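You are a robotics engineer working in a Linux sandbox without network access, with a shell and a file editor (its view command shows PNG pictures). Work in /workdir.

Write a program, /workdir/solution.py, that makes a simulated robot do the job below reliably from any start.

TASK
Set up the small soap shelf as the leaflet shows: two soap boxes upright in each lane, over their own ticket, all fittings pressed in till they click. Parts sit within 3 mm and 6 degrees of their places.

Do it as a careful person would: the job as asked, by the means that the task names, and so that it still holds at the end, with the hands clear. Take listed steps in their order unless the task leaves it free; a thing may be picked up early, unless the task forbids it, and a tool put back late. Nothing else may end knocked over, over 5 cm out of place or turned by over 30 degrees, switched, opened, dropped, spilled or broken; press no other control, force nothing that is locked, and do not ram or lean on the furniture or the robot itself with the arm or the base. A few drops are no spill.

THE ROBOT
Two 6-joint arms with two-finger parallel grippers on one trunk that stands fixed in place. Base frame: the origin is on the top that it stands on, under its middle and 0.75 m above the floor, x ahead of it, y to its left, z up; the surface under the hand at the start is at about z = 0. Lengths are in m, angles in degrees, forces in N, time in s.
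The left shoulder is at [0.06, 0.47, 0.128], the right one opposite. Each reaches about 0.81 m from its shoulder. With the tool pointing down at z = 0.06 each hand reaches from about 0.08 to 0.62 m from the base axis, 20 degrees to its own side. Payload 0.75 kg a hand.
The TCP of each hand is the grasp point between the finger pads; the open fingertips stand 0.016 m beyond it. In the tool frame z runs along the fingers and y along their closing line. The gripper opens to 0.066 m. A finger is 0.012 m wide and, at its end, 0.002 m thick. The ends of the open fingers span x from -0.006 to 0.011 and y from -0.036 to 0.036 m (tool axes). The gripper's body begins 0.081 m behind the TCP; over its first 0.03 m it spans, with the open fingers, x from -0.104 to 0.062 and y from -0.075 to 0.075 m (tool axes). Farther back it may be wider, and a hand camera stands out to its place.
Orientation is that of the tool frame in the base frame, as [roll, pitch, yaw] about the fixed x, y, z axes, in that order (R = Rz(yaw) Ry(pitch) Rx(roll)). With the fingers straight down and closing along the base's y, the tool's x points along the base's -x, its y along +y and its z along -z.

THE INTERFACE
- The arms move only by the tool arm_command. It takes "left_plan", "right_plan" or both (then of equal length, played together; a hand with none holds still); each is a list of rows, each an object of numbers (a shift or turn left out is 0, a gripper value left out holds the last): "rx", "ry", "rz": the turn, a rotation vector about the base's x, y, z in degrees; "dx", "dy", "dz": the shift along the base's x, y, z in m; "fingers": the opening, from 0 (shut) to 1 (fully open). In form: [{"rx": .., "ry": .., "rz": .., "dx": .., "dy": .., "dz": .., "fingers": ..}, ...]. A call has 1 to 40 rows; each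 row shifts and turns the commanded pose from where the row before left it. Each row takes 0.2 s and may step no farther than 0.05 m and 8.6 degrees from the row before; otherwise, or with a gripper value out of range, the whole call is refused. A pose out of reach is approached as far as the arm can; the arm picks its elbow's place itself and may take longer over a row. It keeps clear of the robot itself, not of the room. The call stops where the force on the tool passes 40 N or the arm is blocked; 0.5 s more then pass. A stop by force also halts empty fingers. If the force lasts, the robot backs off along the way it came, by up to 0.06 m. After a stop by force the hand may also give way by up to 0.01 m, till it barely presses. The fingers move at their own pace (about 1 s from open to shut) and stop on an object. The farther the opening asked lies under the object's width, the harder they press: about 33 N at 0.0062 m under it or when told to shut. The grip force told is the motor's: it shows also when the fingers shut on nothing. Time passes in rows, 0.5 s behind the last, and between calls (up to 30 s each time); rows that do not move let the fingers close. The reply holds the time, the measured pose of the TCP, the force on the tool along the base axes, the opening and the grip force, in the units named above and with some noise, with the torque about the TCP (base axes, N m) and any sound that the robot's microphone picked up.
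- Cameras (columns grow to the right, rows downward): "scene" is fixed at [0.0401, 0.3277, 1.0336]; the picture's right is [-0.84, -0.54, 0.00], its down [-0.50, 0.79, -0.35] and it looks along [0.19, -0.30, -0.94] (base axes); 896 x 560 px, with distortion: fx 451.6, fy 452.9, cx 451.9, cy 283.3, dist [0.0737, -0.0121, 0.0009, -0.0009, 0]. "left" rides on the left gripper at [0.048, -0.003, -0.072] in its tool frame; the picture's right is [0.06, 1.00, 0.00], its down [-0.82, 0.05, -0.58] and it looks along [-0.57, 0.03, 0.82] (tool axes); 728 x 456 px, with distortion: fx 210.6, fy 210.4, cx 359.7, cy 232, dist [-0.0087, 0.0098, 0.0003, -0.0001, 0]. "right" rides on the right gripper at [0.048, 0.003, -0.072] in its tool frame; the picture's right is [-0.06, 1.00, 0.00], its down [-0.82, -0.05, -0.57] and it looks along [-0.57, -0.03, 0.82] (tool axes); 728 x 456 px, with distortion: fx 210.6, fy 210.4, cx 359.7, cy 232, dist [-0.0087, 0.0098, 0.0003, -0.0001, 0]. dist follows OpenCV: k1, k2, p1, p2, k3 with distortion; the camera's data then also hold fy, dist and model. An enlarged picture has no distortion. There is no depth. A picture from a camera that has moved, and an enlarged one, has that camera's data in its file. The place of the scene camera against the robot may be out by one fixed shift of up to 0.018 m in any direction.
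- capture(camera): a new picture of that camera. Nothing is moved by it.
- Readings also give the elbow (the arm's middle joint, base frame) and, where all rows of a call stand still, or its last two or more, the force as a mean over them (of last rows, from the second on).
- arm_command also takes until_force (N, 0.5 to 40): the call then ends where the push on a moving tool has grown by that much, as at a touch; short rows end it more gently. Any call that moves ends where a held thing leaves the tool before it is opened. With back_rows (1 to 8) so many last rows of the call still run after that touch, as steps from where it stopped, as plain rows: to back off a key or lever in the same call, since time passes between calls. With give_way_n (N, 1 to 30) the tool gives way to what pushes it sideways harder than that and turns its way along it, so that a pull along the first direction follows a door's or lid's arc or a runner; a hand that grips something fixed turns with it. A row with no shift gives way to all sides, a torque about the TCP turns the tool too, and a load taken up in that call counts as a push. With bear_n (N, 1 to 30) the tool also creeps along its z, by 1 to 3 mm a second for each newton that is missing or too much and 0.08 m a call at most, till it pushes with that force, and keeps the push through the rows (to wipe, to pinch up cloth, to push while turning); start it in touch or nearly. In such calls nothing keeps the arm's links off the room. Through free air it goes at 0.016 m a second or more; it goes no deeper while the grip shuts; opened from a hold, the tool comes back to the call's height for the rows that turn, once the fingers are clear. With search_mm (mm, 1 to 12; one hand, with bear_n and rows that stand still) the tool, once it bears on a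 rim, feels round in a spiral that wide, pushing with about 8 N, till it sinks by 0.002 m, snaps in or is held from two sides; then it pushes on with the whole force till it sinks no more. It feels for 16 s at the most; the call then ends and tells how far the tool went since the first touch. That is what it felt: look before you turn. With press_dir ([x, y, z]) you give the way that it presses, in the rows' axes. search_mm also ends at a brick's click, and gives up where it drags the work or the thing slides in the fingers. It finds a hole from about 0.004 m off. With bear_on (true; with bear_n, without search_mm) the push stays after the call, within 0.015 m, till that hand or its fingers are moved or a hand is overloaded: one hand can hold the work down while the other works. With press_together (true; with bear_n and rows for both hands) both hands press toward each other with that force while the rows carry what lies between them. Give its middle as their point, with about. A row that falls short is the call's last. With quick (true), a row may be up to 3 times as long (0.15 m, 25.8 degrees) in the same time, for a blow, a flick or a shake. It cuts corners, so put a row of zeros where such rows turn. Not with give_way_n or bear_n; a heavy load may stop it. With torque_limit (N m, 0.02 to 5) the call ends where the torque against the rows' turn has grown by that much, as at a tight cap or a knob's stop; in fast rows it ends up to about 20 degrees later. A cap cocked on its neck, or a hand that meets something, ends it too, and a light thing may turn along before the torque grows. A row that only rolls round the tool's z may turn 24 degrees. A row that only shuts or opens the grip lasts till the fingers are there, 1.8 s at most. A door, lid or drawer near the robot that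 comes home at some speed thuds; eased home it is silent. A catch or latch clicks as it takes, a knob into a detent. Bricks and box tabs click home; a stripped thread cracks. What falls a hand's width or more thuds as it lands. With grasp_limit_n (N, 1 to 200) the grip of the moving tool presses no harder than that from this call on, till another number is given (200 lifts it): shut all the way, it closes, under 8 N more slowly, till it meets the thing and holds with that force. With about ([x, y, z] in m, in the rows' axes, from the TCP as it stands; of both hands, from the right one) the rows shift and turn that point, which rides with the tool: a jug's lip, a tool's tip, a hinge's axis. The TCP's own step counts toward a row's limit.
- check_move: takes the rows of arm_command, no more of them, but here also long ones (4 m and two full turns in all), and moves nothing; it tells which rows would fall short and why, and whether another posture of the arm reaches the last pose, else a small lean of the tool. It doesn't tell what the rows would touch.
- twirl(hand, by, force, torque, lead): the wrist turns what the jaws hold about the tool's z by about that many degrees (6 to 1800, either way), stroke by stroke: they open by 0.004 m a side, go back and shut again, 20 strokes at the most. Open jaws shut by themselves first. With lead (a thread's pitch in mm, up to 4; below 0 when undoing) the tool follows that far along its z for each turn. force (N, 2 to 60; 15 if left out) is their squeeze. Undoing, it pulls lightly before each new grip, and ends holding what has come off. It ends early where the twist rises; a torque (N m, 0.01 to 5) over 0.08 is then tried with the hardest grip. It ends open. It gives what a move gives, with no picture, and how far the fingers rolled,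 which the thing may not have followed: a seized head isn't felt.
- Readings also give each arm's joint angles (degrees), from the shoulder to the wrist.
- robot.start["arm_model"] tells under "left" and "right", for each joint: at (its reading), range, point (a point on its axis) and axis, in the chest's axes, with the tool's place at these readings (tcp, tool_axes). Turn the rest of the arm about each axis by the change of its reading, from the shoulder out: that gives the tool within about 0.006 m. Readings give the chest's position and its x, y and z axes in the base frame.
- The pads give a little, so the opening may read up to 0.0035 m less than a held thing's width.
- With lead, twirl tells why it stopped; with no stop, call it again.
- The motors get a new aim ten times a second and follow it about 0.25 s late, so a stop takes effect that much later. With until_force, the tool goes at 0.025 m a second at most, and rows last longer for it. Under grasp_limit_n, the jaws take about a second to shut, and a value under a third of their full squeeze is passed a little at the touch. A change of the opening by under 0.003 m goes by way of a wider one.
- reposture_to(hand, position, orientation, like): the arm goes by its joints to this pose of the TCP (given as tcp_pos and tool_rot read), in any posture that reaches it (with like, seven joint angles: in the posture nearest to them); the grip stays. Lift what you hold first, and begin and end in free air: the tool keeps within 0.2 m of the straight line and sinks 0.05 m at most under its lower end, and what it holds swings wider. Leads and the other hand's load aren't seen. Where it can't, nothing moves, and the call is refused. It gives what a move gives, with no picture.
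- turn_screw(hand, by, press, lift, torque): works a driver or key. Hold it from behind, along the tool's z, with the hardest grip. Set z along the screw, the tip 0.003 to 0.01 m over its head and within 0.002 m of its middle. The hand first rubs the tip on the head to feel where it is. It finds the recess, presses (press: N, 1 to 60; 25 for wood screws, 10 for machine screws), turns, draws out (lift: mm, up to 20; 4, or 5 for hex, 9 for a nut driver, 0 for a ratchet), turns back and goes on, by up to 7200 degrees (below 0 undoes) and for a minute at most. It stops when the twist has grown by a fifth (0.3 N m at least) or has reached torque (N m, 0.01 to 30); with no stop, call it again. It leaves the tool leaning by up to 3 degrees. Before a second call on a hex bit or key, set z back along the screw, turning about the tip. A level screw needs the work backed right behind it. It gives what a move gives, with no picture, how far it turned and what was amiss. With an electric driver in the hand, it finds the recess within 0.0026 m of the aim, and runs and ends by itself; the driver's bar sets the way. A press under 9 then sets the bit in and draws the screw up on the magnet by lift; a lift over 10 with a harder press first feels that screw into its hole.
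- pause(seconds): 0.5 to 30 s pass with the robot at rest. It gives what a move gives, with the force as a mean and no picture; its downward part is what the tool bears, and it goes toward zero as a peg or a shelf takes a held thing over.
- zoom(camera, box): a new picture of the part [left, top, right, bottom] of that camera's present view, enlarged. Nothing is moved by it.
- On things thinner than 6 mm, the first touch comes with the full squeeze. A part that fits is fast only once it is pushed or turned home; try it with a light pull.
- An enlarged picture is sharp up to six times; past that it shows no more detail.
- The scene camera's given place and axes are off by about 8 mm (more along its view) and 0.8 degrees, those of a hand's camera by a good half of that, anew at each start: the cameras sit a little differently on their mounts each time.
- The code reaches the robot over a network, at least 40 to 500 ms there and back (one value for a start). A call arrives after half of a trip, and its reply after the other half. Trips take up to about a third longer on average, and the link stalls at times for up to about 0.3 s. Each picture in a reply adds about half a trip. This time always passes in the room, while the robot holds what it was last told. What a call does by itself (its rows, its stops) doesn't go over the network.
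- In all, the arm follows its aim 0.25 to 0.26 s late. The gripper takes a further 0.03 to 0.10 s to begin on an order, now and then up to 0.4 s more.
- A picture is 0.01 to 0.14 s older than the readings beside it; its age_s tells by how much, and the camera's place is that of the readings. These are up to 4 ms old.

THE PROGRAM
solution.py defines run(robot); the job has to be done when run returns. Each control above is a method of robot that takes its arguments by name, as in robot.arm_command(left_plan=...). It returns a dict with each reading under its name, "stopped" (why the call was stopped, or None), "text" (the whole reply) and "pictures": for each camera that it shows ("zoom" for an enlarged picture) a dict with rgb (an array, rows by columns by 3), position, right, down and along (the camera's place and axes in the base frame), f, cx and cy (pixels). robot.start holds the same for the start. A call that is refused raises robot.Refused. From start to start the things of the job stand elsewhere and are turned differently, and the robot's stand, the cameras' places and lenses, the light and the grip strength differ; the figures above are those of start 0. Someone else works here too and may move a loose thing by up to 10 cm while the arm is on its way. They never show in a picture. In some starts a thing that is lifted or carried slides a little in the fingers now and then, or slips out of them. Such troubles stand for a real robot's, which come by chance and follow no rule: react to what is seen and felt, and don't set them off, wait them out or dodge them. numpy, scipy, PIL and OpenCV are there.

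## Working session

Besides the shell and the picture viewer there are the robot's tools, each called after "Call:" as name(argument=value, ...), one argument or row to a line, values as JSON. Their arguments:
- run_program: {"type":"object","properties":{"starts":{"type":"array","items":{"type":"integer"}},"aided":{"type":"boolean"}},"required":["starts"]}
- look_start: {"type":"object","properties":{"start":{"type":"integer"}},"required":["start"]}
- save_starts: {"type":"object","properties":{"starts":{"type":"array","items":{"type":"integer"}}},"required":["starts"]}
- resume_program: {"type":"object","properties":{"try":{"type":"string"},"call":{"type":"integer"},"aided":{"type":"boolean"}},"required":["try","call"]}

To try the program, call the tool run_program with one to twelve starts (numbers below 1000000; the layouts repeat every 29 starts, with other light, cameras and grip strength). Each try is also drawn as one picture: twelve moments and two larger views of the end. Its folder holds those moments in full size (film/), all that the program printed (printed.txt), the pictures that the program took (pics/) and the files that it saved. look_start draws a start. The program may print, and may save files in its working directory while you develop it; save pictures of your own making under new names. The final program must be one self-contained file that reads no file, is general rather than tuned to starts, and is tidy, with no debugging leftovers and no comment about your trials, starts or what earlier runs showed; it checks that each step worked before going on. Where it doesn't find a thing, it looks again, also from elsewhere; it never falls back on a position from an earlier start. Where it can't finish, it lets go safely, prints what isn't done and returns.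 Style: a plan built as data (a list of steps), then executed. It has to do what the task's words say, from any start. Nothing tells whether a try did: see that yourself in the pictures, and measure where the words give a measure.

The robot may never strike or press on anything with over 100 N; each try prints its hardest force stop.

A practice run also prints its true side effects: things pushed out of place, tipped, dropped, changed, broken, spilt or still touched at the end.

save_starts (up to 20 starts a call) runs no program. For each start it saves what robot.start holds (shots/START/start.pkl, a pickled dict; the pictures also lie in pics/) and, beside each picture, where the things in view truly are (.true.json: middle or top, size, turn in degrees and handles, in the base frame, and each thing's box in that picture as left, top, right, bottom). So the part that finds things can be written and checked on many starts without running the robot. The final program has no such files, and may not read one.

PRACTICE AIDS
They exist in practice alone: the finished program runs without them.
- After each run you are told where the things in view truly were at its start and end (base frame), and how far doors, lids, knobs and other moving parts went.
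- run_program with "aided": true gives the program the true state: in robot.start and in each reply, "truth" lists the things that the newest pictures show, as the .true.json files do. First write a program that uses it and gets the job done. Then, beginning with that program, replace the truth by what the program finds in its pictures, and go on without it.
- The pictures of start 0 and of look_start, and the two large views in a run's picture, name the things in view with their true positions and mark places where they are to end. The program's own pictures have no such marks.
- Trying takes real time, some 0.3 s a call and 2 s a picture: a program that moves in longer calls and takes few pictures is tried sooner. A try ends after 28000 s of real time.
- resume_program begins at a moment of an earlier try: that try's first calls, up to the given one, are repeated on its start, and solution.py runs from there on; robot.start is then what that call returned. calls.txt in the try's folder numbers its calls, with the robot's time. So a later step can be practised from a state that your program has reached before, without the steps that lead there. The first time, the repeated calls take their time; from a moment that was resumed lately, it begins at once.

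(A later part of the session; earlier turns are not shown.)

```bash
cd /workdir; cat src/c_vision.py src/d_arm.py
```

```text
# ---------------------------------------------------------------- pictures

TABLE = (-0.15, -0.09)
HUES = {"blue": (137, 28, 0.08), "lavender": (65, 28, 0.15), "red": (-2, 20, 0.2),
        "orange": (-51, 14, 0.2), "yellow": (-78, 5, 0.28), "olive": (-100, 10, 0.18)}


class View:
    """A picture without distortion, with the pose of the camera that took it."""

    def __init__(self, picture, balance=(1, 1, 1)):
        rgb = np.ascontiguousarray(picture["rgb"])
        self.focal = np.array([picture["f"], picture.get("fy", picture["f"])], float)
        self.centre = np.array([picture["cx"], picture["cy"]], float) - 0.5
        if "dist" in picture:
            lens = np.c_[np.diag(np.r_[self.focal, 1])[:, :2], np.r_[self.centre, 1]]
            rgb = cv2.undistort(rgb, lens, np.array(picture["dist"], float))
        self.rgb = cv2.GaussianBlur(rgb.astype(np.float32), (0, 0), 0.6) * np.float32(balance)
        self.size = np.array(rgb.shape[1::-1])
        axes = np.array([picture[k] for k in ("right", "down", "along")], float).T
        self.pose = pose(picture["position"], Rotation.from_matrix(axes).as_matrix())
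        self.blind = self.empty = rgb.max(2) == 0
        self.maps, self.masks = {}, {}

    def pixels(self, points):
        """Where points given in the camera's frame show."""
        return points[..., :2] / np.maximum(points[..., 2:], 0.005) * self.focal + self.centre

    def project(self, points):
        return self.pixels(apply(inverse(self.pose), points))

    def rays(self, pixels):
        xy = (np.asarray(pixels, float) - self.centre) / self.focal
        return np.concatenate([xy, np.ones(xy.shape[:-1] + (1,))], -1) @ self.pose[:3, :3].T

    def ground(self, pixels, height=0.0):
        """The points at some height that show at these pixels."""
        rays = self.rays(pixels)
        return self.pose[:3, 3] + rays * (height - self.pose[2, 3]) / np.minimum(rays[..., 2:], -0.02)

    def sees(self, pixels):
        inside = ((pixels > 2) & (pixels < self.size - 3)).all(-1)
        return inside & ~pick_pixels(self.blind, pixels)

    def paint(self, bodies, corner=(0, 0), size=None, scale=1.0):
        """The silhouette of some placed shapes, as a mask of the picture or of a window in it."""
        mask = np.zeros((self.size if size is None else size)[::-1], np.uint8)
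        for shape, placed in bodies:
            to_camera = inverse(self.pose) @ placed
            for solid in shape.solids:
                corners = ahead(apply(to_camera, solid.corners))
                if len(corners):
                    spots = (self.pixels(corners) + 0.5 - corner) * scale - 0.5
                    cv2.fillConvexPoly(mask, cv2.convexHull(np.int32(spots * 16)), 1, shift=4)
        return mask

    def map(self, colour):
        if colour not in self.maps:
            self.maps[colour] = likeness(self.rgb, colour)
        return self.maps[colour]

    def mask(self, colour):
        if colour not in self.masks:
            self.masks[colour] = coloured(self.rgb, colour)
        return self.masks[colour] & ~self.blind


def ahead(corners, near=0.01):
    """The corners of a convex solid, cut off just in front of the camera."""
    front, back = corners[corners[:, 2] > near], corners[corners[:, 2] <= near]
    if not len(back):
        return front
    share = (front[:, None, 2:] - near) / (front[:, None, 2:] - back[:, 2:])
    return np.vstack([front, (front[:, None] + (back - front[:, None]) * share).reshape(-1, 3)])


def pick_pixels(image, pixels):
    at = np.clip(np.rint(pixels), 0, np.array(image.shape[1::-1]) - 1).astype(int)
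    return image[at[..., 1], at[..., 0]]


def sample(image, pixels):
    return cv2.remap(image, pixels.astype(np.float32), None, cv2.INTER_LINEAR,
                     borderMode=cv2.BORDER_REPLICATE)


def chroma(rgb):
    """Red and blue against green, which shade leaves alone."""
    level = np.log(rgb + np.float32(4))
    return level[..., 0] - level[..., 1], level[..., 2] - level[..., 1]


def white_balance(rgb):
    """Gains that give the table, which fills much of the picture, its own colour."""
    red, blue = chroma(rgb.astype(np.float32))
    table = (rgb[..., 1] > 50) & (abs(red + 0.22) < 0.16) & (abs(blue + 0.12) < 0.16)
    if table.mean() < 0.03:
        return np.ones(3)
    return np.exp([TABLE[0] - np.median(red[table]), 0, TABLE[1] - np.median(blue[table])])


def likeness(rgb, colour):
    """A map that is higher on things of this colour than on what lies round them."""
    level = np.log(rgb.sum(2) + 15)
    if colour == "bright":
        return level * 1.2
    red, blue = chroma(rgb)
    if colour == "white":
        return level * 1.2 + np.clip(red + 0.5 * blue, -0.3, 0) * 4
    hue, half, least = HUES[colour]
    turned = (red + 0.07 + 1j * (blue + 0.05)) * np.complex64(np.exp(-1j * hue * DEG))
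    strong = np.clip(turned.real / least - 1, 0, 1)
    aside = np.abs(turned.imag) - turned.real * np.float32(np.tan(half * DEG))
    return strong * np.clip(1 - aside / 0.05, 0, 1) * np.clip((rgb.max(2) - 18) / 15, 0, 1)


def coloured(rgb, colour):
    """The pixels that have this colour."""
    if colour in HUES:
        return likeness(rgb, colour) > 0.4
    red, blue = chroma(rgb)
    if colour == "table":
        return (red < -0.075) & (red > -0.33) & (abs(blue - 0.6 * red) < 0.075)
    return (abs(red) < 0.07) & (abs(blue + 0.07) < 0.075) & (rgb[..., 1] > 75)


def grown(mask, pixels):
    return cv2.dilate(np.uint8(mask), np.ones((2 * pixels + 1,) * 2, np.uint8)) > 0


# ---------------------------------------------------------------- fitting shapes to edges

@dataclass
class Fit:
    pose: np.ndarray          # of the thing, in the frame of the view's pose
    support: float            # share of its visible outline that was found
    count: int                # outline points found
    weight: np.ndarray        # information about a twist in the thing's own frame


def outline_in(view, traces, placed, hiders):
    """The visible outline: points and outward directions in the thing's frame, and their colours."""
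    eye = apply(inverse(placed), view.pose[:3, 3])
    found = [(point, out, np.full(len(point), colour)) for point, out, colour in traces(eye)]
    point, out, colour = (np.concatenate(column) for column in zip(*found))
    world = apply(placed, point)
    keep = view.sees(view.project(world))
    for shape, where in hiders:
        back = inverse(where)
        origin = apply(back, view.pose[:3, 3])
        rays = apply(back, world[keep]) - origin
        keep[keep] = shape.entry(origin, rays, 0.7 * MM) > 1 - 1.5 * MM / np.linalg.norm(rays, axis=1)
    return point[keep], out[keep], colour[keep]


def image_normals(view, to_camera, point, out):
    """Pixels of outline points, the edge's unit normal there and pixels per metre along it."""
    at = apply(to_camera, point)
    plane = unit(np.cross(at, np.cross(out @ to_camera[:3, :3].T, at)))
    normal = unit(plane[:, :2] / view.focal)
    return view.pixels(at), normal, view.focal[0] / np.maximum(at[:, 2], 0.01)


def find_edges(view, pixels, normal, colours, reach):
    """How far along each normal the colour falls off, and whether it clearly does."""
    steps = np.arange(-reach - 2.5, reach + 2.6, 0.5)
    line = pixels[:, None] + normal[:, None] * steps[:, None]
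    side = normal[:, None, ::-1] * [1, -1]
    fall = np.zeros((len(pixels), len(steps) - 4))
    for colour in set(colours):
        rows = colours == colour
        values = sum(sample(view.map(colour), line[rows] + k * side[rows]) for k in (-1, 0, 1)) / 3
        fall[rows] = values[:, :-4] - values[:, 4:]
    rgb = sum(sample(view.rgb, line + k * side) for k in (-1, 0, 1))
    contrast = np.linalg.norm(rgb[:, :-4] - rgb[:, 4:], axis=2)
    steps = steps[2:-2]
    peak = (fall >= np.roll(fall, 1, 1)) & (fall >= np.roll(fall, -1, 1)) & (np.abs(steps) <= reach)
    merit = peak * np.minimum(fall, 0.5) * (1 - 0.6 * (steps / (reach + 1.5)) ** 2)
    merit *= view.sees(line[:, 2:-2])
    best = merit.argmax(1)
    rows = np.arange(len(best))
    clear = merit[rows, best] > 0.07
    near = np.abs(np.arange(len(steps)) - best[:, None]) <= 2
    best = np.clip((contrast * near * (fall > 0)).argmax(1), 1, len(steps) - 2)
    left, mid, right = (contrast[rows, best + k] for k in (-1, 0, 1))
    nudge = np.clip(0.5 * (left - right) / np.minimum(left - 2 * mid + right, -1e-6), -0.5, 0.5)
    return steps[best] + 0.5 * nudge, clear


def pixel_rates(view, to_camera, point, normal):
    """How far each point moves along its normal (pixels) for a twist in the thing's frame."""
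    at = apply(to_camera, point)
    scaled = normal * view.focal / at[:, 2:]
    rate = np.c_[scaled, -(scaled * at[:, :2]).sum(1) / at[:, 2]] @ to_camera[:3, :3]
    return np.c_[rate, np.cross(point, rate)]


def spread(shift, turn, frame=None, about=(0, 0, 0)):
    """Information for these deviations along and about the axes of frame, turning about a point."""
    sigma = np.r_[np.broadcast_to(shift, 3), np.broadcast_to(turn, 3)]
    axes = np.eye(3) if frame is None else frame
    change = np.kron(np.eye(2), axes)
    change[:3, 3:] = axes @ np.cross(np.eye(3), about).T
    return change.T @ np.diag(sigma ** -2.0) @ change


def fit_edges(view, traces, start, prior, hiders=(), reaches=(5, 3, 2, 1.2, 0.8), expected=None):
    """Refine a pose so that the outline meets the picture's edges; reaches are in mm."""
    placed, expected = start, start if expected is None else expected
    result = Fit(start, 0.0, 0, np.zeros((6, 6)))
    for reach in reaches:
        point, out, colours = outline_in(view, traces, placed, hiders)
        if len(point) < 12:
            return Fit(start, 0.0, 0, np.zeros((6, 6)))
        to_camera = inverse(view.pose) @ placed
        pixels, normal, scale = image_normals(view, to_camera, point, out)
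        reach = float(np.ceil(np.clip(reach * MM * np.median(scale), 2, 40)))
        offset, clear = find_edges(view, pixels, normal, colours, reach)
        edge = pixels + normal * offset[:, None]
        for width in np.array([1.5, 1.0, 0.7, 0.6]) * reach + 0.3:
            to_camera = inverse(view.pose) @ placed
            error = ((edge - view.pixels(apply(to_camera, point))) * normal).sum(1)
            trust = clear * np.maximum(1 - (error / width) ** 2, 0) ** 2
            rates = pixel_rates(view, to_camera, point, normal)
            noise = 1.0 + 0.5 * reach
            weight = (rates.T * trust) @ rates / noise ** 2
            pull = (rates.T * trust) @ error / noise ** 2 + prior @ to_twist(inverse(placed) @ expected)
            placed = placed @ from_twist(np.linalg.solve(weight + prior, pull))
        met = clear & (np.abs(error) < np.maximum(1.0, 0.4 * MM * scale))
        result = Fit(placed, met.mean(), int(met.sum()), weight)
    return result


def slide_to_edges(views, traces, start, hiders=(), reach=20 * MM, turn=6 * DEG, step=1.5 * MM):
    """The level shift and turn of a pose that best lays its outline on the pictures' edges."""
    probes = []
    for view in views:
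        point, out, colours = outline_in(view, traces, start, hiders)
        every = len(point) * len(views) // 300 + 1
        for colour in set(colours[::every]):
            own = np.flatnonzero(colours[::every] == colour) * every
            _, normal, scale = image_normals(view, inverse(view.pose) @ start, point[own], out[own])
            probes.append((view, view.map(colour), apply(start, point[own]),
                           normal * np.maximum(1.5, 0.7 * step * scale)[:, None]))
    if not probes:
        return start
    points = np.vstack([probe[2] for probe in probes])
    pivot = points.mean(0)
    arm = np.linalg.norm(points - pivot, axis=1).max()
    steps = np.arange(-round(reach / step), round(reach / step) + 1) * step
    grid = np.array([(x, y, 0) for x in steps for y in steps if np.hypot(x, y) <= reach * 1.01])
    best = (-np.inf, start)
    for angle in np.linspace(-turn, turn, 2 * int(np.ceil(turn * arm / step / 1.5)) + 1):
        turned = pose(pivot, rot_z(angle)) @ pose(-pivot)
        score, shifts = np.zeros(len(grid)), grid @ rot_z(yaw_of(start) + angle).T
        for view, levels, world, across in probes:
            at = view.project(apply(turned, world)[None] + shifts[:, None])
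            fall = sample(levels, at - across) - sample(levels, at + across)
            score += (np.clip(fall, -0.6, 0.6) * view.sees(at)).sum(1)
        k = score.argmax()
        if score[k] > best[0]:
            best = (score[k], pose(shifts[k]) @ turned @ start)
    return best[1]
# ---------------------------------------------------------------- an arm

class Trouble(Exception):
    """Something did not go as it should; the step is tried again."""


SHOULDER = np.array([0.06, 0.47, 0.128])
UPPER_ARM, FOREARM, HAND = np.array([0.05955, 0, 0.3]), 0.3, 0.1997
TOOL_AXES = rot_y(np.pi / 2)
LOWEST = np.array([-25, -45, 26, -100, 15, -168]) * DEG
HIGHEST = np.array([140, 66, 165, 100, 120, 168]) * DEG
FRICTION = np.array([0.15, 1.15, 0.35, 0.2, 0.25, 0.2]) * DEG     # how far each joint trails
STIFFNESS = np.array([43, 265, 227, 10, 37, 10])                  # N m per radian
FULL_OPENING, FINGERTIP = 66, 16                                  # mm
TIPS = np.array([3.75, 0, FINGERTIP]) * MM                        # their middle, in the tool's frame
PARKED = np.array([12, -8, 84, 0, 104, 0]) * DEG
BODY = [block(both(26), both(76), (-116, -81)), block((26, 64), both(12), (-98, -70)),
        block((-104, -26), both(32), (-150, -81)), block(both(38), both(38), (-235, -116))]


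def finger(opening, side, grow=0.0):
    sections = ((FINGERTIP + grow, -1.5, 9, 0, 2), (-34, -18.5, 20, 4, 23), (-56, -27, 24, 6, 29),
                (-81, -22, 18, 8, 29))
    return Solid([(x, side * (opening / 2 + y), z) for z, back, front, inner, outer in sections
                  for x in (back - grow, front + grow) for y in (inner - grow, outer + grow)])


@functools.lru_cache(None)
def fingers(opening, grow=0.0):
    return Shape([finger(opening, side, grow) for side in (-1, 1)], spacing=4 * MM)


@functools.lru_cache(None)
def gripper(opening):
    return Shape(fingers(opening).solids + BODY, spacing=5 * MM)


def pointing_down(yaw, tilt=0.0, lean=0.0):
    """Tool axes with the camera facing yaw, and the fingers tilted that way and leant aside."""
    return rot_z(yaw) @ rot_y(-tilt) @ rot_x(lean) @ np.diag([-1.0, 1, -1])


class Arm:
    """Joint angles here are true ones: the readings plus the offsets that calibration finds."""

    def __init__(self, robot, side):
        self.robot, self.side = robot, side
        self.sign = 1 if side == "right" else -1
        self.shoulder = SHOULDER * [1, -self.sign, 1]
        self.given_mount = pose(rotation=rot_z(0.06 * self.sign)) @ pose(
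            (0.0476, 0, -0.0723), rot_z(np.pi / 2) @ rot_x(-35.1 * DEG))
        self.mount, self.offsets = self.given_mount, np.zeros(6)
        self.gains = np.ones(3)
        self.slack = np.zeros(6)
        self.note(robot.start)
        self.aim = self.read + self.lag(self.read, self.slack)

    # kinematics

    def elbow(self, q):
        return self.shoulder + rot_z(self.sign * q[0]) @ rot_y(q[1]) @ UPPER_ARM

    def forward(self, q):
        turn = rot_z(self.sign * q[0]) @ rot_y(q[1])
        elbow = self.shoulder + turn @ UPPER_ARM
        turn = turn @ rot_y(q[2] - np.pi / 2)
        wrist = elbow + turn[:, 0] * FOREARM
        turn = turn @ rot_x(self.sign * q[3]) @ rot_y(q[4]) @ rot_x(self.sign * q[5])
        return pose(wrist + turn[:, 0] * HAND, turn @ TOOL_AXES)

    def backward(self, tool):
        axes = tool[:3, :3] @ TOOL_AXES.T
        x, y, z = tool[:3, 3] - axes[:, 0] * HAND - self.shoulder
        upper, bend = math.hypot(*UPPER_ARM[::2]), math.atan2(*UPPER_ARM[::2])
        far = min(max(math.sqrt(x * x + y * y + z * z), 0.02), upper + FOREARM - 1e-9)
        shoulder = (math.atan2(math.hypot(x, y), z) - bend
                    - math.acos((upper ** 2 + far ** 2 - FOREARM ** 2) / (2 * upper * far)))
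        elbow = bend + math.acos((far ** 2 - upper ** 2 - FOREARM ** 2) / (2 * upper * FOREARM))
        waist = math.atan2(y, x)
        m = (rot_z(waist) @ rot_y(shoulder + elbow - np.pi / 2)).T @ axes
        return np.array([self.sign * waist, shoulder, elbow, self.sign * math.atan2(m[1, 0], -m[2, 0]),
                         math.acos(min(m[0, 0], 1)), self.sign * math.atan2(m[0, 1], m[0, 2])])

    def spare(self, q):
        """How far a posture is from the nearest joint limit; below zero beyond it."""
        read = q - self.offsets
        return min((read - LOWEST).min(), (HIGHEST - read).min())

    def posture(self, tool):
        q = self.backward(tool)
        if self.spare(q) < -5 * DEG:
            raise Trouble(f"out of the {self.side} arm's reach")
        return q

    def jacobian(self, q):
        here = self.forward(q)
        moved = [self.forward(q + step) for step in np.eye(6) * 1e-5]
        return np.array([np.r_[m[:3, 3] - here[:3, 3], turn_between(here, m)] for m in moved]).T / 1e-5

    # readings

    def note(self, reply):
        self.reply = reply
        turn = Rotation.from_euler("xyz", reply[self.side + "_tool_rot"], degrees=True)
        self.read = self.backward(pose(reply[self.side + "_tcp_pos"], turn.as_matrix()))
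        self.force = np.array(reply[self.side + "_force"])
        self.opening = reply[self.side + "_gripper_width"] / MM

    @property
    def joints(self):
        return self.read + self.offsets

    @property
    def tool(self):
        return self.forward(self.joints)

    def look(self):
        view = View(self.robot.capture(camera=self.side)["pictures"][self.side], self.gains)
        view.read = self.read = self.backward(view.pose @ inverse(self.given_mount))
        view.arm, view.opening = self, self.opening
        self.locate(view)
        return view

    def locate(self, view):
        """Give a picture its true pose, and blind it where the fingers are."""
        view.tool = self.forward(view.read + self.offsets)
        view.pose = view.tool @ self.mount
        grow = 5.0 if self.mount is self.given_mount else 1.5
        view.blind = view.empty | (view.paint([(fingers(round(view.opening), grow), view.tool)]) > 0)

    # moves

    def lag(self, q, slack):
        """How far the motors must aim beyond a posture, for friction and the arm's weight."""
        lever = UPPER_ARM[2] * math.sin(q[1] + 0.2) + FOREARM * math.sin(q[1] + q[2])
        return FRICTION * slack - np.array([0, 3.0 * lever, 0, 0, 0, 0]) * DEG

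    def rows(self, aims, pace):
        rows, last = [], self.forward(self.aim)
        for begin, end in zip([self.aim] + aims, aims):
            for count in itertools.count(max(1, int(np.abs(end - begin).max() / (12 * DEG)))):
                poses = [last] + [self.forward(begin + (end - begin) * (k + 1) / count)
                                  for k in range(count)]
                steps = np.array([np.r_[b[:3, 3] - a[:3, 3], turn_between(a, b) / DEG]
                                  for a, b in zip(poses, poses[1:])])
                if (np.linalg.norm(steps[:, :3], axis=1).max() <= pace
                        and np.linalg.norm(steps[:, 3:], axis=1).max() <= 8.4):
                    break
            rows += [dict(zip(("dx", "dy", "dz", "rx", "ry", "rz"), map(float, s))) for s in steps]
            last = poses[-1]
        return rows

    def command(self, rows, **options):
        """Play rows; tell what was heard."""
        heard = ""
        for first in range(0, len(rows), 40):
            plan = {self.side + "_plan": rows[first:first + 40]}
            self.note(self.robot.arm_command(**plan, **options))
            heard += self.reply["text"].partition("heard:")[2]
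            if self.reply["stopped"]:
                self.aim, self.slack = self.read, np.clip(-self.lag(self.read, 0) / FRICTION, -1, 1)
                raise Trouble(f"the {self.side} arm stopped: {self.reply['stopped']}")
        return heard

    def go(self, path, opening=None, pace=0.04, touching=False):
        """Move through some postures; tell what was heard."""
        at, slack, aims = self.read, self.slack, []
        for q in path:
            step = q - self.offsets - at
            moves = np.abs(step) > 0.08 * DEG
            at, slack = at + step * moves, np.where(moves, np.sign(step), slack)
            aims.append(at + self.lag(at, slack))
        rows = self.rows(aims, pace)
        if opening is not None:
            rows[0]["fingers"] = opening / FULL_OPENING
        heard = self.command(rows)
        self.slack = slack
        self.aim = aims[-1] if touching else self.read + self.lag(self.read, slack)
        return heard

    def push(self, depth):
        """Aim deeper against something, so that the force on it grows straight down."""
        jacobian = self.jacobian(self.joints)
        give = jacobian[2] / STIFFNESS
        aim = self.aim - give * depth / (jacobian[2] @ give)
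        heard = self.command(self.rows([aim], 0.005))
        self.aim = aim
        return heard

    def relax(self):
        """Stop pushing, without moving."""
        aim = self.read + self.lag(self.read, self.slack)
        self.command(self.rows([aim], 0.015))
        self.aim = aim

    def line(self, *goals, start=None):
        """The postures along straight lines through some tool poses."""
        path, last = [], self.tool if start is None else start
        for goal in goals:
            count = int(apart(last, goal)[0] / 0.02) + 1
            path += [self.posture(between(last, goal, (k + 1) / count)) for k in range(count)]
            last = goal
        return path

    def settle(self, goal, within=1.0 * MM, tries=3):
        """Correct the hand's place until it reads as the goal."""
        for _ in range(tries):
            shift, turn = apart(self.tool, goal)
            if shift < within and turn < within / MM * 0.7 * DEG:
                break
            self.go([self.posture(goal)], pace=0.025)

    def set_fingers(self, opening, **options):
        return self.command([{"fingers": opening / FULL_OPENING}], **options)
```

```bash
cd /workdir; cat src/e_base.py src/f_find.py src/g_world.py
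```

```text
# ---------------------------------------------------------------- the base, and calibration by it

def locate_base(view, guess, reach, slots=SLOTS, hiders=()):
    """Fit the base in one picture, starting from a guess that may be off by reach."""
    traces = base_traces(slots)
    if reach > 4 * MM:
        guess = slide_to_edges([view], traces, guess, hiders, reach, min(reach * 4, 8 * DEG),
                               max(reach / 12, 1.5 * MM))
    reaches = (8, 6, 4, 3, 2, 1.2, 0.8) if reach > 15 * MM else (3, 2, 1.2, 0.8)
    eye = apply(inverse(guess), view.pose[:3, 3])
    return fit_edges(view, traces, guess, spread(reach / 2, reach * 2, about=eye), hiders, reaches)


def search_base(views):
    """The empty base's pose, by matching its pattern to the pictures as seen from above."""
    cell = 4 * MM
    grid = np.stack(np.meshgrid(np.arange(-0.12, 0.76, cell), np.arange(-0.6, 0.6, cell), [DECK * MM],
                                indexing="ij"), -1)[:, :, 0]
    u, v = np.abs(np.mgrid[-47:48, -47:48] * cell / MM)
    pattern = np.float32((u < 164) & (v < 94)) - 2 * ((u < 152) & (v < 82))
    u, v = np.mgrid[-47:48, -47:48] * cell / MM
    for middle_u, middle_v, wide, long in SLOTS:
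        pattern[(abs(u - middle_u) < wide / 2) & (abs(v - middle_v) < long / 2)] = 1.5
    pattern = np.float32(pattern - pattern.sum() / np.count_nonzero(pattern) * (pattern != 0))
    turned = {yaw: cv2.warpAffine(pattern, cv2.getRotationMatrix2D((47, 47), yaw, 1), (95, 95))
              for yaw in range(0, 360, 5)}
    matches = []
    for view in views:
        pixels = view.project(grid)
        level = sample(view.map("bright"), pixels)
        seen = view.sees(pixels) & (np.linalg.norm(grid - view.pose[:3, 3], axis=-1) < 0.5)
        around = cv2.blur(level * seen, (15, 15)) / (cv2.blur(np.float32(seen), (15, 15)) + 1e-3)
        relief = np.float32(np.clip((level - around) * 4, -1, 1) * seen)
        scores = {yaw: cv2.filter2D(relief, -1, kernel) for yaw, kernel in turned.items()}
        yaw = max(scores, key=lambda angle: scores[angle].max())
        x, y, _ = grid.reshape(-1, 3)[scores[yaw].argmax()]
        matches.append((scores[yaw].max(), view, flat(x, y, yaw * DEG)))
    fits = [locate_base(view, guess @ flat(0, 0, turn), 24 * MM)
            for _, view, guess in sorted(matches, key=lambda m: -m[0])[:3] for turn in (0, np.pi)]
    best = max(fits, key=lambda fit: fit.count * fit.support ** 3)
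    if best.support < 0.7:
        raise Trouble("the base is not to be seen")
    return flat(*best.pose[:2, 3], yaw_of(best.pose))


def calibrate(arms, base, sightings):
    """Set the arms' joint offsets and camera mounts so that all sightings of the base agree.

    A sighting is a picture, the base's pose in its camera and a weight. Returns the base's pose."""
    scale = np.r_[np.tile([3 * DEG] * 6 + [3 * MM] * 3 + [0.5 * DEG] * 3, 2), 0.1, 0.1, 0.5]

    def misses(values):
        values = values * scale
        for arm, own in zip(arms, values[:24].reshape(2, 12)):
            arm.offsets, arm.mount = own[:6], arm.given_mount @ from_twist(own[6:])
        placed = base @ flat(*values[24:])
        return np.array([weight @ to_twist(inverse(
            view.arm.forward(view.read + view.arm.offsets) @ view.arm.mount @ seen) @ placed)
            for view, seen, weight in sightings]), placed

    def residuals(values):
        miss = misses(values)[0]
        return np.r_[(miss / (1 + (miss ** 2).sum(1, keepdims=True) / 30) ** 0.25).ravel(), values]

    return misses(least_squares(residuals, np.zeros(27), max_nfev=25).x)[1]


def sighting(view, fit):
    eye = apply(inverse(fit.pose), view.pose[:3, 3])
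    doubt = (np.linalg.inv(fit.weight / 4 + spread(0.1, 1.0))
             + np.linalg.inv(spread(0.7 * MM, 0.15 * DEG, about=eye)))
    return view, inverse(view.pose) @ fit.pose, np.linalg.cholesky(np.linalg.inv(doubt)).T
# ---------------------------------------------------------------- finding loose parts

def nearest_views(views, point, count=8):
    """The pictures that show a point from nearest."""
    near = sorted((view for view in views if view.sees(view.project(point))),
                  key=lambda view: np.linalg.norm(view.pose[:3, 3] - point))
    return [view for view in near[:count] if np.linalg.norm(view.pose[:3, 3] - point) < 0.55]


def blobs(view, colour, fixed, things):
    """Patches of a colour that nothing known explains, each with how promising it is."""
    unknown = ~grown(view.paint([thing.body for thing in things] + fixed * (colour == "white")), 3)
    patch = cv2.morphologyEx(np.uint8(view.mask(colour) & unknown), cv2.MORPH_CLOSE, np.ones((3, 3)))
    count, labels, stats, centres = cv2.connectedComponentsWithStats(patch)
    for k in np.flatnonzero(stats[1:, 4] > 25) + 1:
        at = view.ground(centres[k], 0.02)
        far = np.linalg.norm(at - view.pose[:3, 3])
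        pixel = far / view.focal[0] * view.rays(centres[k]).dot(view.rays(centres[k])) ** -0.75
        free = all(shape.distance(apply(inverse(placed), at + (0, 0, 0.01))) > 0 for shape, placed in fixed)
        if free and far < 0.5 and 1e-4 < stats[k, 4] * pixel ** 2 < 0.012:
            blob = labels == k
            round_it = view.mask("table")[grown(blob, 5) & ~grown(blob, 2)].mean()
            if round_it > 0.15:
                yield round_it - 2 * far, view, blob, centres[k]


def guesses(view, blob, centre, kinds, count=4):
    """The things whose silhouettes fit a blob best."""
    x, y, wide, high = cv2.boundingRect(np.uint8(blob))
    half = int(0.9 * max(wide, high)) + 6
    corner, scale = np.int32(centre) - half, 32 / half
    window = np.array([[scale, 0, 0], [0, scale, 0]]) - np.c_[np.zeros((2, 2)), (corner - 0.5) * scale + 0.5]
    own, table = (cv2.warpAffine(np.float32(m), window, (64, 64)) for m in (blob, view.mask("table")))
    found = []
    for kind in kinds:
        for rest in kind.rests:
            middle = apply(rest, kind.shape.middle)
            at = view.ground(centre, middle[2])
            options = []
            for yaw in np.arange(0, 180 if kind.two_faced and rest is kind.rests[0] else 360, 12) * DEG:
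                placed = flat(*at[:2], yaw) @ pose(middle * (-1, -1, 0)) @ rest
                shade = np.float32(view.paint([(kind.shape, placed)], corner, (64, 64), scale))
                hit, miss = (cv2.matchTemplate(np.pad(m, 10), shade, cv2.TM_CCORR) for m in (own, table))
                overlap = hit / (own.sum() + 0.7 * miss + 0.3 * (shade.sum() - hit))
                row, column = np.unravel_index(overlap.argmax(), overlap.shape)
                moved = view.ground(centre + (np.array([column, row]) - 10) / scale, middle[2]) - at
                options.append((overlap.max(), Thing(kind, shifted(placed, moved))))
            values = np.array([value for value, _ in options])
            peaks = (values >= np.roll(values, 1)) & (values >= np.roll(values, -1))
            found += [(value + 0.08 * (rest is kind.rests[0]), thing)
                      for (value, thing), peak in zip(options, peaks) if peak and value > 0.45]
    return [thing for _, thing in sorted(found, key=lambda item: -item[0])[:count]]


def agreement(views, thing, others):
    """How well the pictures bear a thing out, from 0 to 1; other things may hide it."""
    near = [other.body for other in others if np.linalg.norm(other.middle - thing.middle) < 0.2]
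    scores, weights = [], []
    for view in views:
        pixels = view.project(apply(thing.pose, thing.kind.shape.corners))
        low, high = np.clip(np.int32([pixels.min(0) - 12, pixels.max(0) + 12]), 0, view.size)
        if (high - low).min() < 4:
            continue
        window = np.s_[low[1]:high[1], low[0]:high[0]]
        far = np.linalg.norm(thing.middle - view.pose[:3, 3])
        shown = ~view.blind[window] & ~grown(view.paint(near, low, high - low), 1)
        shade = view.paint([thing.body], low, high - low) > 0
        step = int(np.clip(MM * view.focal[0] / far, 1, 3))
        inside, ring = shade & shown, grown(shade, 4 * step) & ~grown(shade, step) & shown
        if inside.sum() > 20 and ring.any():
            own, table = view.mask(thing.kind.colour)[window], view.mask("table")[window]
            hit, miss = own[inside].mean(), table[inside].mean()
            scores.append(hit / (0.3 + 0.7 * (hit + miss)) * (1 - 0.8 * own[ring].mean()))
            weights.append(inside.sum() / shade.sum() / far)
    return np.dot(scores, weights) / (sum(weights) + 0.5)


def best_guess(views, patch, kinds, things):
    """The thing that explains a blob best in all the pictures, and its score."""
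    best = (0.0, None)
    for thing in guesses(*patch, kinds):
        near = nearest_views(views, thing.middle)
        if agreement(near, thing, things) > 0.2:
            for reach, turn, step in ((21, 12, 3), (9, 3, 1.5)):
                thing.pose = slide_to_edges(near, thing.kind.traces, thing.pose, (),
                                            reach * MM, turn * DEG, step * MM)
            score = agreement(near, thing, things) + 0.03 * thing.upright
            best = max(best, (score, thing), key=lambda item: item[0])
    return best


def wanting(things):
    return [kind for kind in KINDS if sum(thing.kind is kind for thing in things) < kind.count]


def find_things(views, fixed, others, least=0.65):
    """The parts that the pictures show besides the others, each with its score."""
    found, doubtful = {}, {}

    def keep(thing, score):
        if all(gap(thing.body, body) > -5 * MM for body in fixed + [t.body for t in [*others, *found]]):
            found[thing] = score

    for colour in dict.fromkeys(kind.colour for kind in KINDS):
        patches = [patch for view in views for patch in blobs(view, colour, fixed, others)]
        tried = np.zeros((0, 3))
        for _, view, blob, centre in sorted(patches, key=lambda patch: -patch[0]):
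            things, at = [*others, *found], view.ground(centre, 0.02)
            if (grown(view.paint([thing.body for thing in things]), 3)[blob].mean() > 0.5
                    or (np.linalg.norm(tried - at, axis=1) < 0.05).sum() > 3):
                continue
            score, thing = best_guess(views, (view, blob, centre),
                                      [kind for kind in KINDS if kind.colour == colour], things)
            if score > 0.86:
                keep(thing, score)
            else:
                tried = np.vstack([tried, at])
                if score > least:
                    doubtful[thing] = score
    for thing in sorted(doubtful, key=doubtful.get, reverse=True):
        things = [*others, *found]
        if thing.kind in wanting(things) and agreement(nearest_views(views, thing.middle), thing, things) > least:
            keep(thing, doubtful[thing])
    return found
# ---------------------------------------------------------------- what stands on the table

CELL = 5 * MM
CELL_X, CELL_Y = np.arange(-0.06, 0.86, CELL), np.arange(-0.7, 0.86, CELL)
CELLS = np.stack(np.meshgrid(CELL_X, CELL_Y, [0.0], indexing="ij"), -1)[:, :, 0]
STAND = Shape(
    [prism(arc((0, 0), 55, 0, 315, 8), (0, 60), 2), block((-200, 32), both(32), (0, 600))]
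    + [solid for y in both(SHOULDER[1] / MM) for solid in (
        prism(arc((SHOULDER[0] / MM, y), 108, 22.5, 337.5, 8), (0, 22), 2),
        prism(arc((SHOULDER[0] / MM, y), 66, 22.5, 337.5, 8), (0, 160), 2))], spacing=12 * MM)


def room(back, left, foot, span):
    """The two walls, and the leaflet that leans back from its foot (mm)."""
    return Shape([block((back, back + 100), (-900, left), (0, 700)),
                  block((-300, back), (left, left + 100), (0, 700)),
                  prism([(foot, 0), (foot + 140, 265), (back, 265), (back, 0)], span, 1)], spacing=12 * MM)


def table_counts(views, points):
    """In how many pictures the table shows at each point, or behind it."""
    counts = np.zeros(points.shape[:-1], int)
    for view in views:
        pixels = view.project(points)
        near = np.linalg.norm(points - view.pose[:3, 3], axis=-1) < 0.7
        counts += near & view.sees(pixels) & pick_pixels(~grown(~view.mask("table"), 1), pixels)
    return counts


class World:
    """The room, the base and the parts, as far as they are known."""

    def __init__(self):
        self.room = room(630, 585, 440, (-300, 350))        # the space that is safe until it is seen
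        self.base, self.things = None, []
        self.clutter = np.zeros((0, 3))
        self.bare = np.zeros(CELLS.shape[:2], bool)

    @property
    def fixed(self):
        base = [] if self.base is None else [(BASE, self.base)]
        return [(self.room, np.eye(4)), (STAND, np.eye(4))] + base

    def measure_room(self, views):
        """The walls and the leaflet stand where the bare table ends."""
        bare = np.uint8(table_counts(views, CELLS) > 0)
        self.bare = bare = cv2.morphologyEx(bare, cv2.MORPH_OPEN, np.ones((3, 3))) > 0
        left = np.median(np.where(bare, CELL_Y, 0).max(1)[(CELL_X > 0.25) & (CELL_X < 0.6)])
        ends = np.where(bare, CELL_X[:, None], 0).max(0)
        within = (CELL_Y > -0.45) & (CELL_Y < left - 0.05)
        back = np.percentile(ends[within], 75)
        short = np.r_[0, within & (ends < back - 0.1), 0]
        runs = np.flatnonzero(np.diff(short)).reshape(-1, 2)
        first, last = max(runs, key=lambda run: run[1] - run[0], default=(0, 1))
        self.room = room(back / MM, left / MM, np.percentile(ends[first:last], 70) / MM,
                         CELL_Y[[first, last]] / MM)

    def measure_clutter(self, views):
        """Whatever else hides the table stands as high as no view of the table passes."""
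        bodies = self.fixed + [thing.body for thing in self.things]
        hidden = np.zeros(self.bare.shape, int)
        for view in views:
            pixels = view.project(CELLS)
            hidden += view.sees(pixels) & ~pick_pixels(grown(view.paint(bodies), 3), pixels)
        spots = CELLS[cv2.morphologyEx(np.uint8((hidden > 1) & ~self.bare), cv2.MORPH_OPEN,
                                       np.ones((2, 2))) > 0]
        for shape, placed in bodies:
            spots = spots[shape.distance(apply(inverse(placed), spots + (0, 0, CELL))) > 0.02]
        columns = spots[:, None] + np.arange(0, 0.15, CELL)[:, None] * (0, 0, 1)
        self.clutter = columns[np.cumsum(table_counts(views, columns), 1) == 0]

    def clearance(self, body, ignore=None, table=True):
        """How much room a placed shape has beyond the margin that each neighbour calls for."""
        shape, placed = body
        margins = zip(self.fixed, (10 * MM, 8 * MM, 1 * MM))
        margins = [*margins, *((thing.body, (1 if thing.fitted else 4) * MM)
                               for thing in self.things if thing is not ignore)]
        least = min(gap(body, other) - margin for other, margin in margins)
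        if table:
            least = min(least, apply(placed, shape.corners)[:, 2].min() - 2 * MM)
        near = self.clutter[(np.abs(self.clutter - placed[:3, 3]) < 0.2).all(1)]
        return min(least, shape.nearest(apply(inverse(placed), near), 0.03) - 6 * MM)

    def arm_clearance(self, arm, q, opening, ignore=None):
        """The same for a gripper, which must also keep off its own arm, and for the elbow."""
        tool, elbow = arm.forward(q), arm.elbow(q)
        wrist = tool[:3, 3] - tool[:3, 2] * HAND
        links = np.vstack([np.linspace(arm.shoulder, elbow, 10),
                           np.linspace(elbow, wrist + unit(elbow - wrist) * 0.105, 8)])
        hand = gripper(opening)
        return min(self.clearance((hand, tool), ignore), self.room.nearest(links, 0.1) - 0.04,
                   hand.nearest(apply(inverse(tool), links), 0.1) - 0.025)
```

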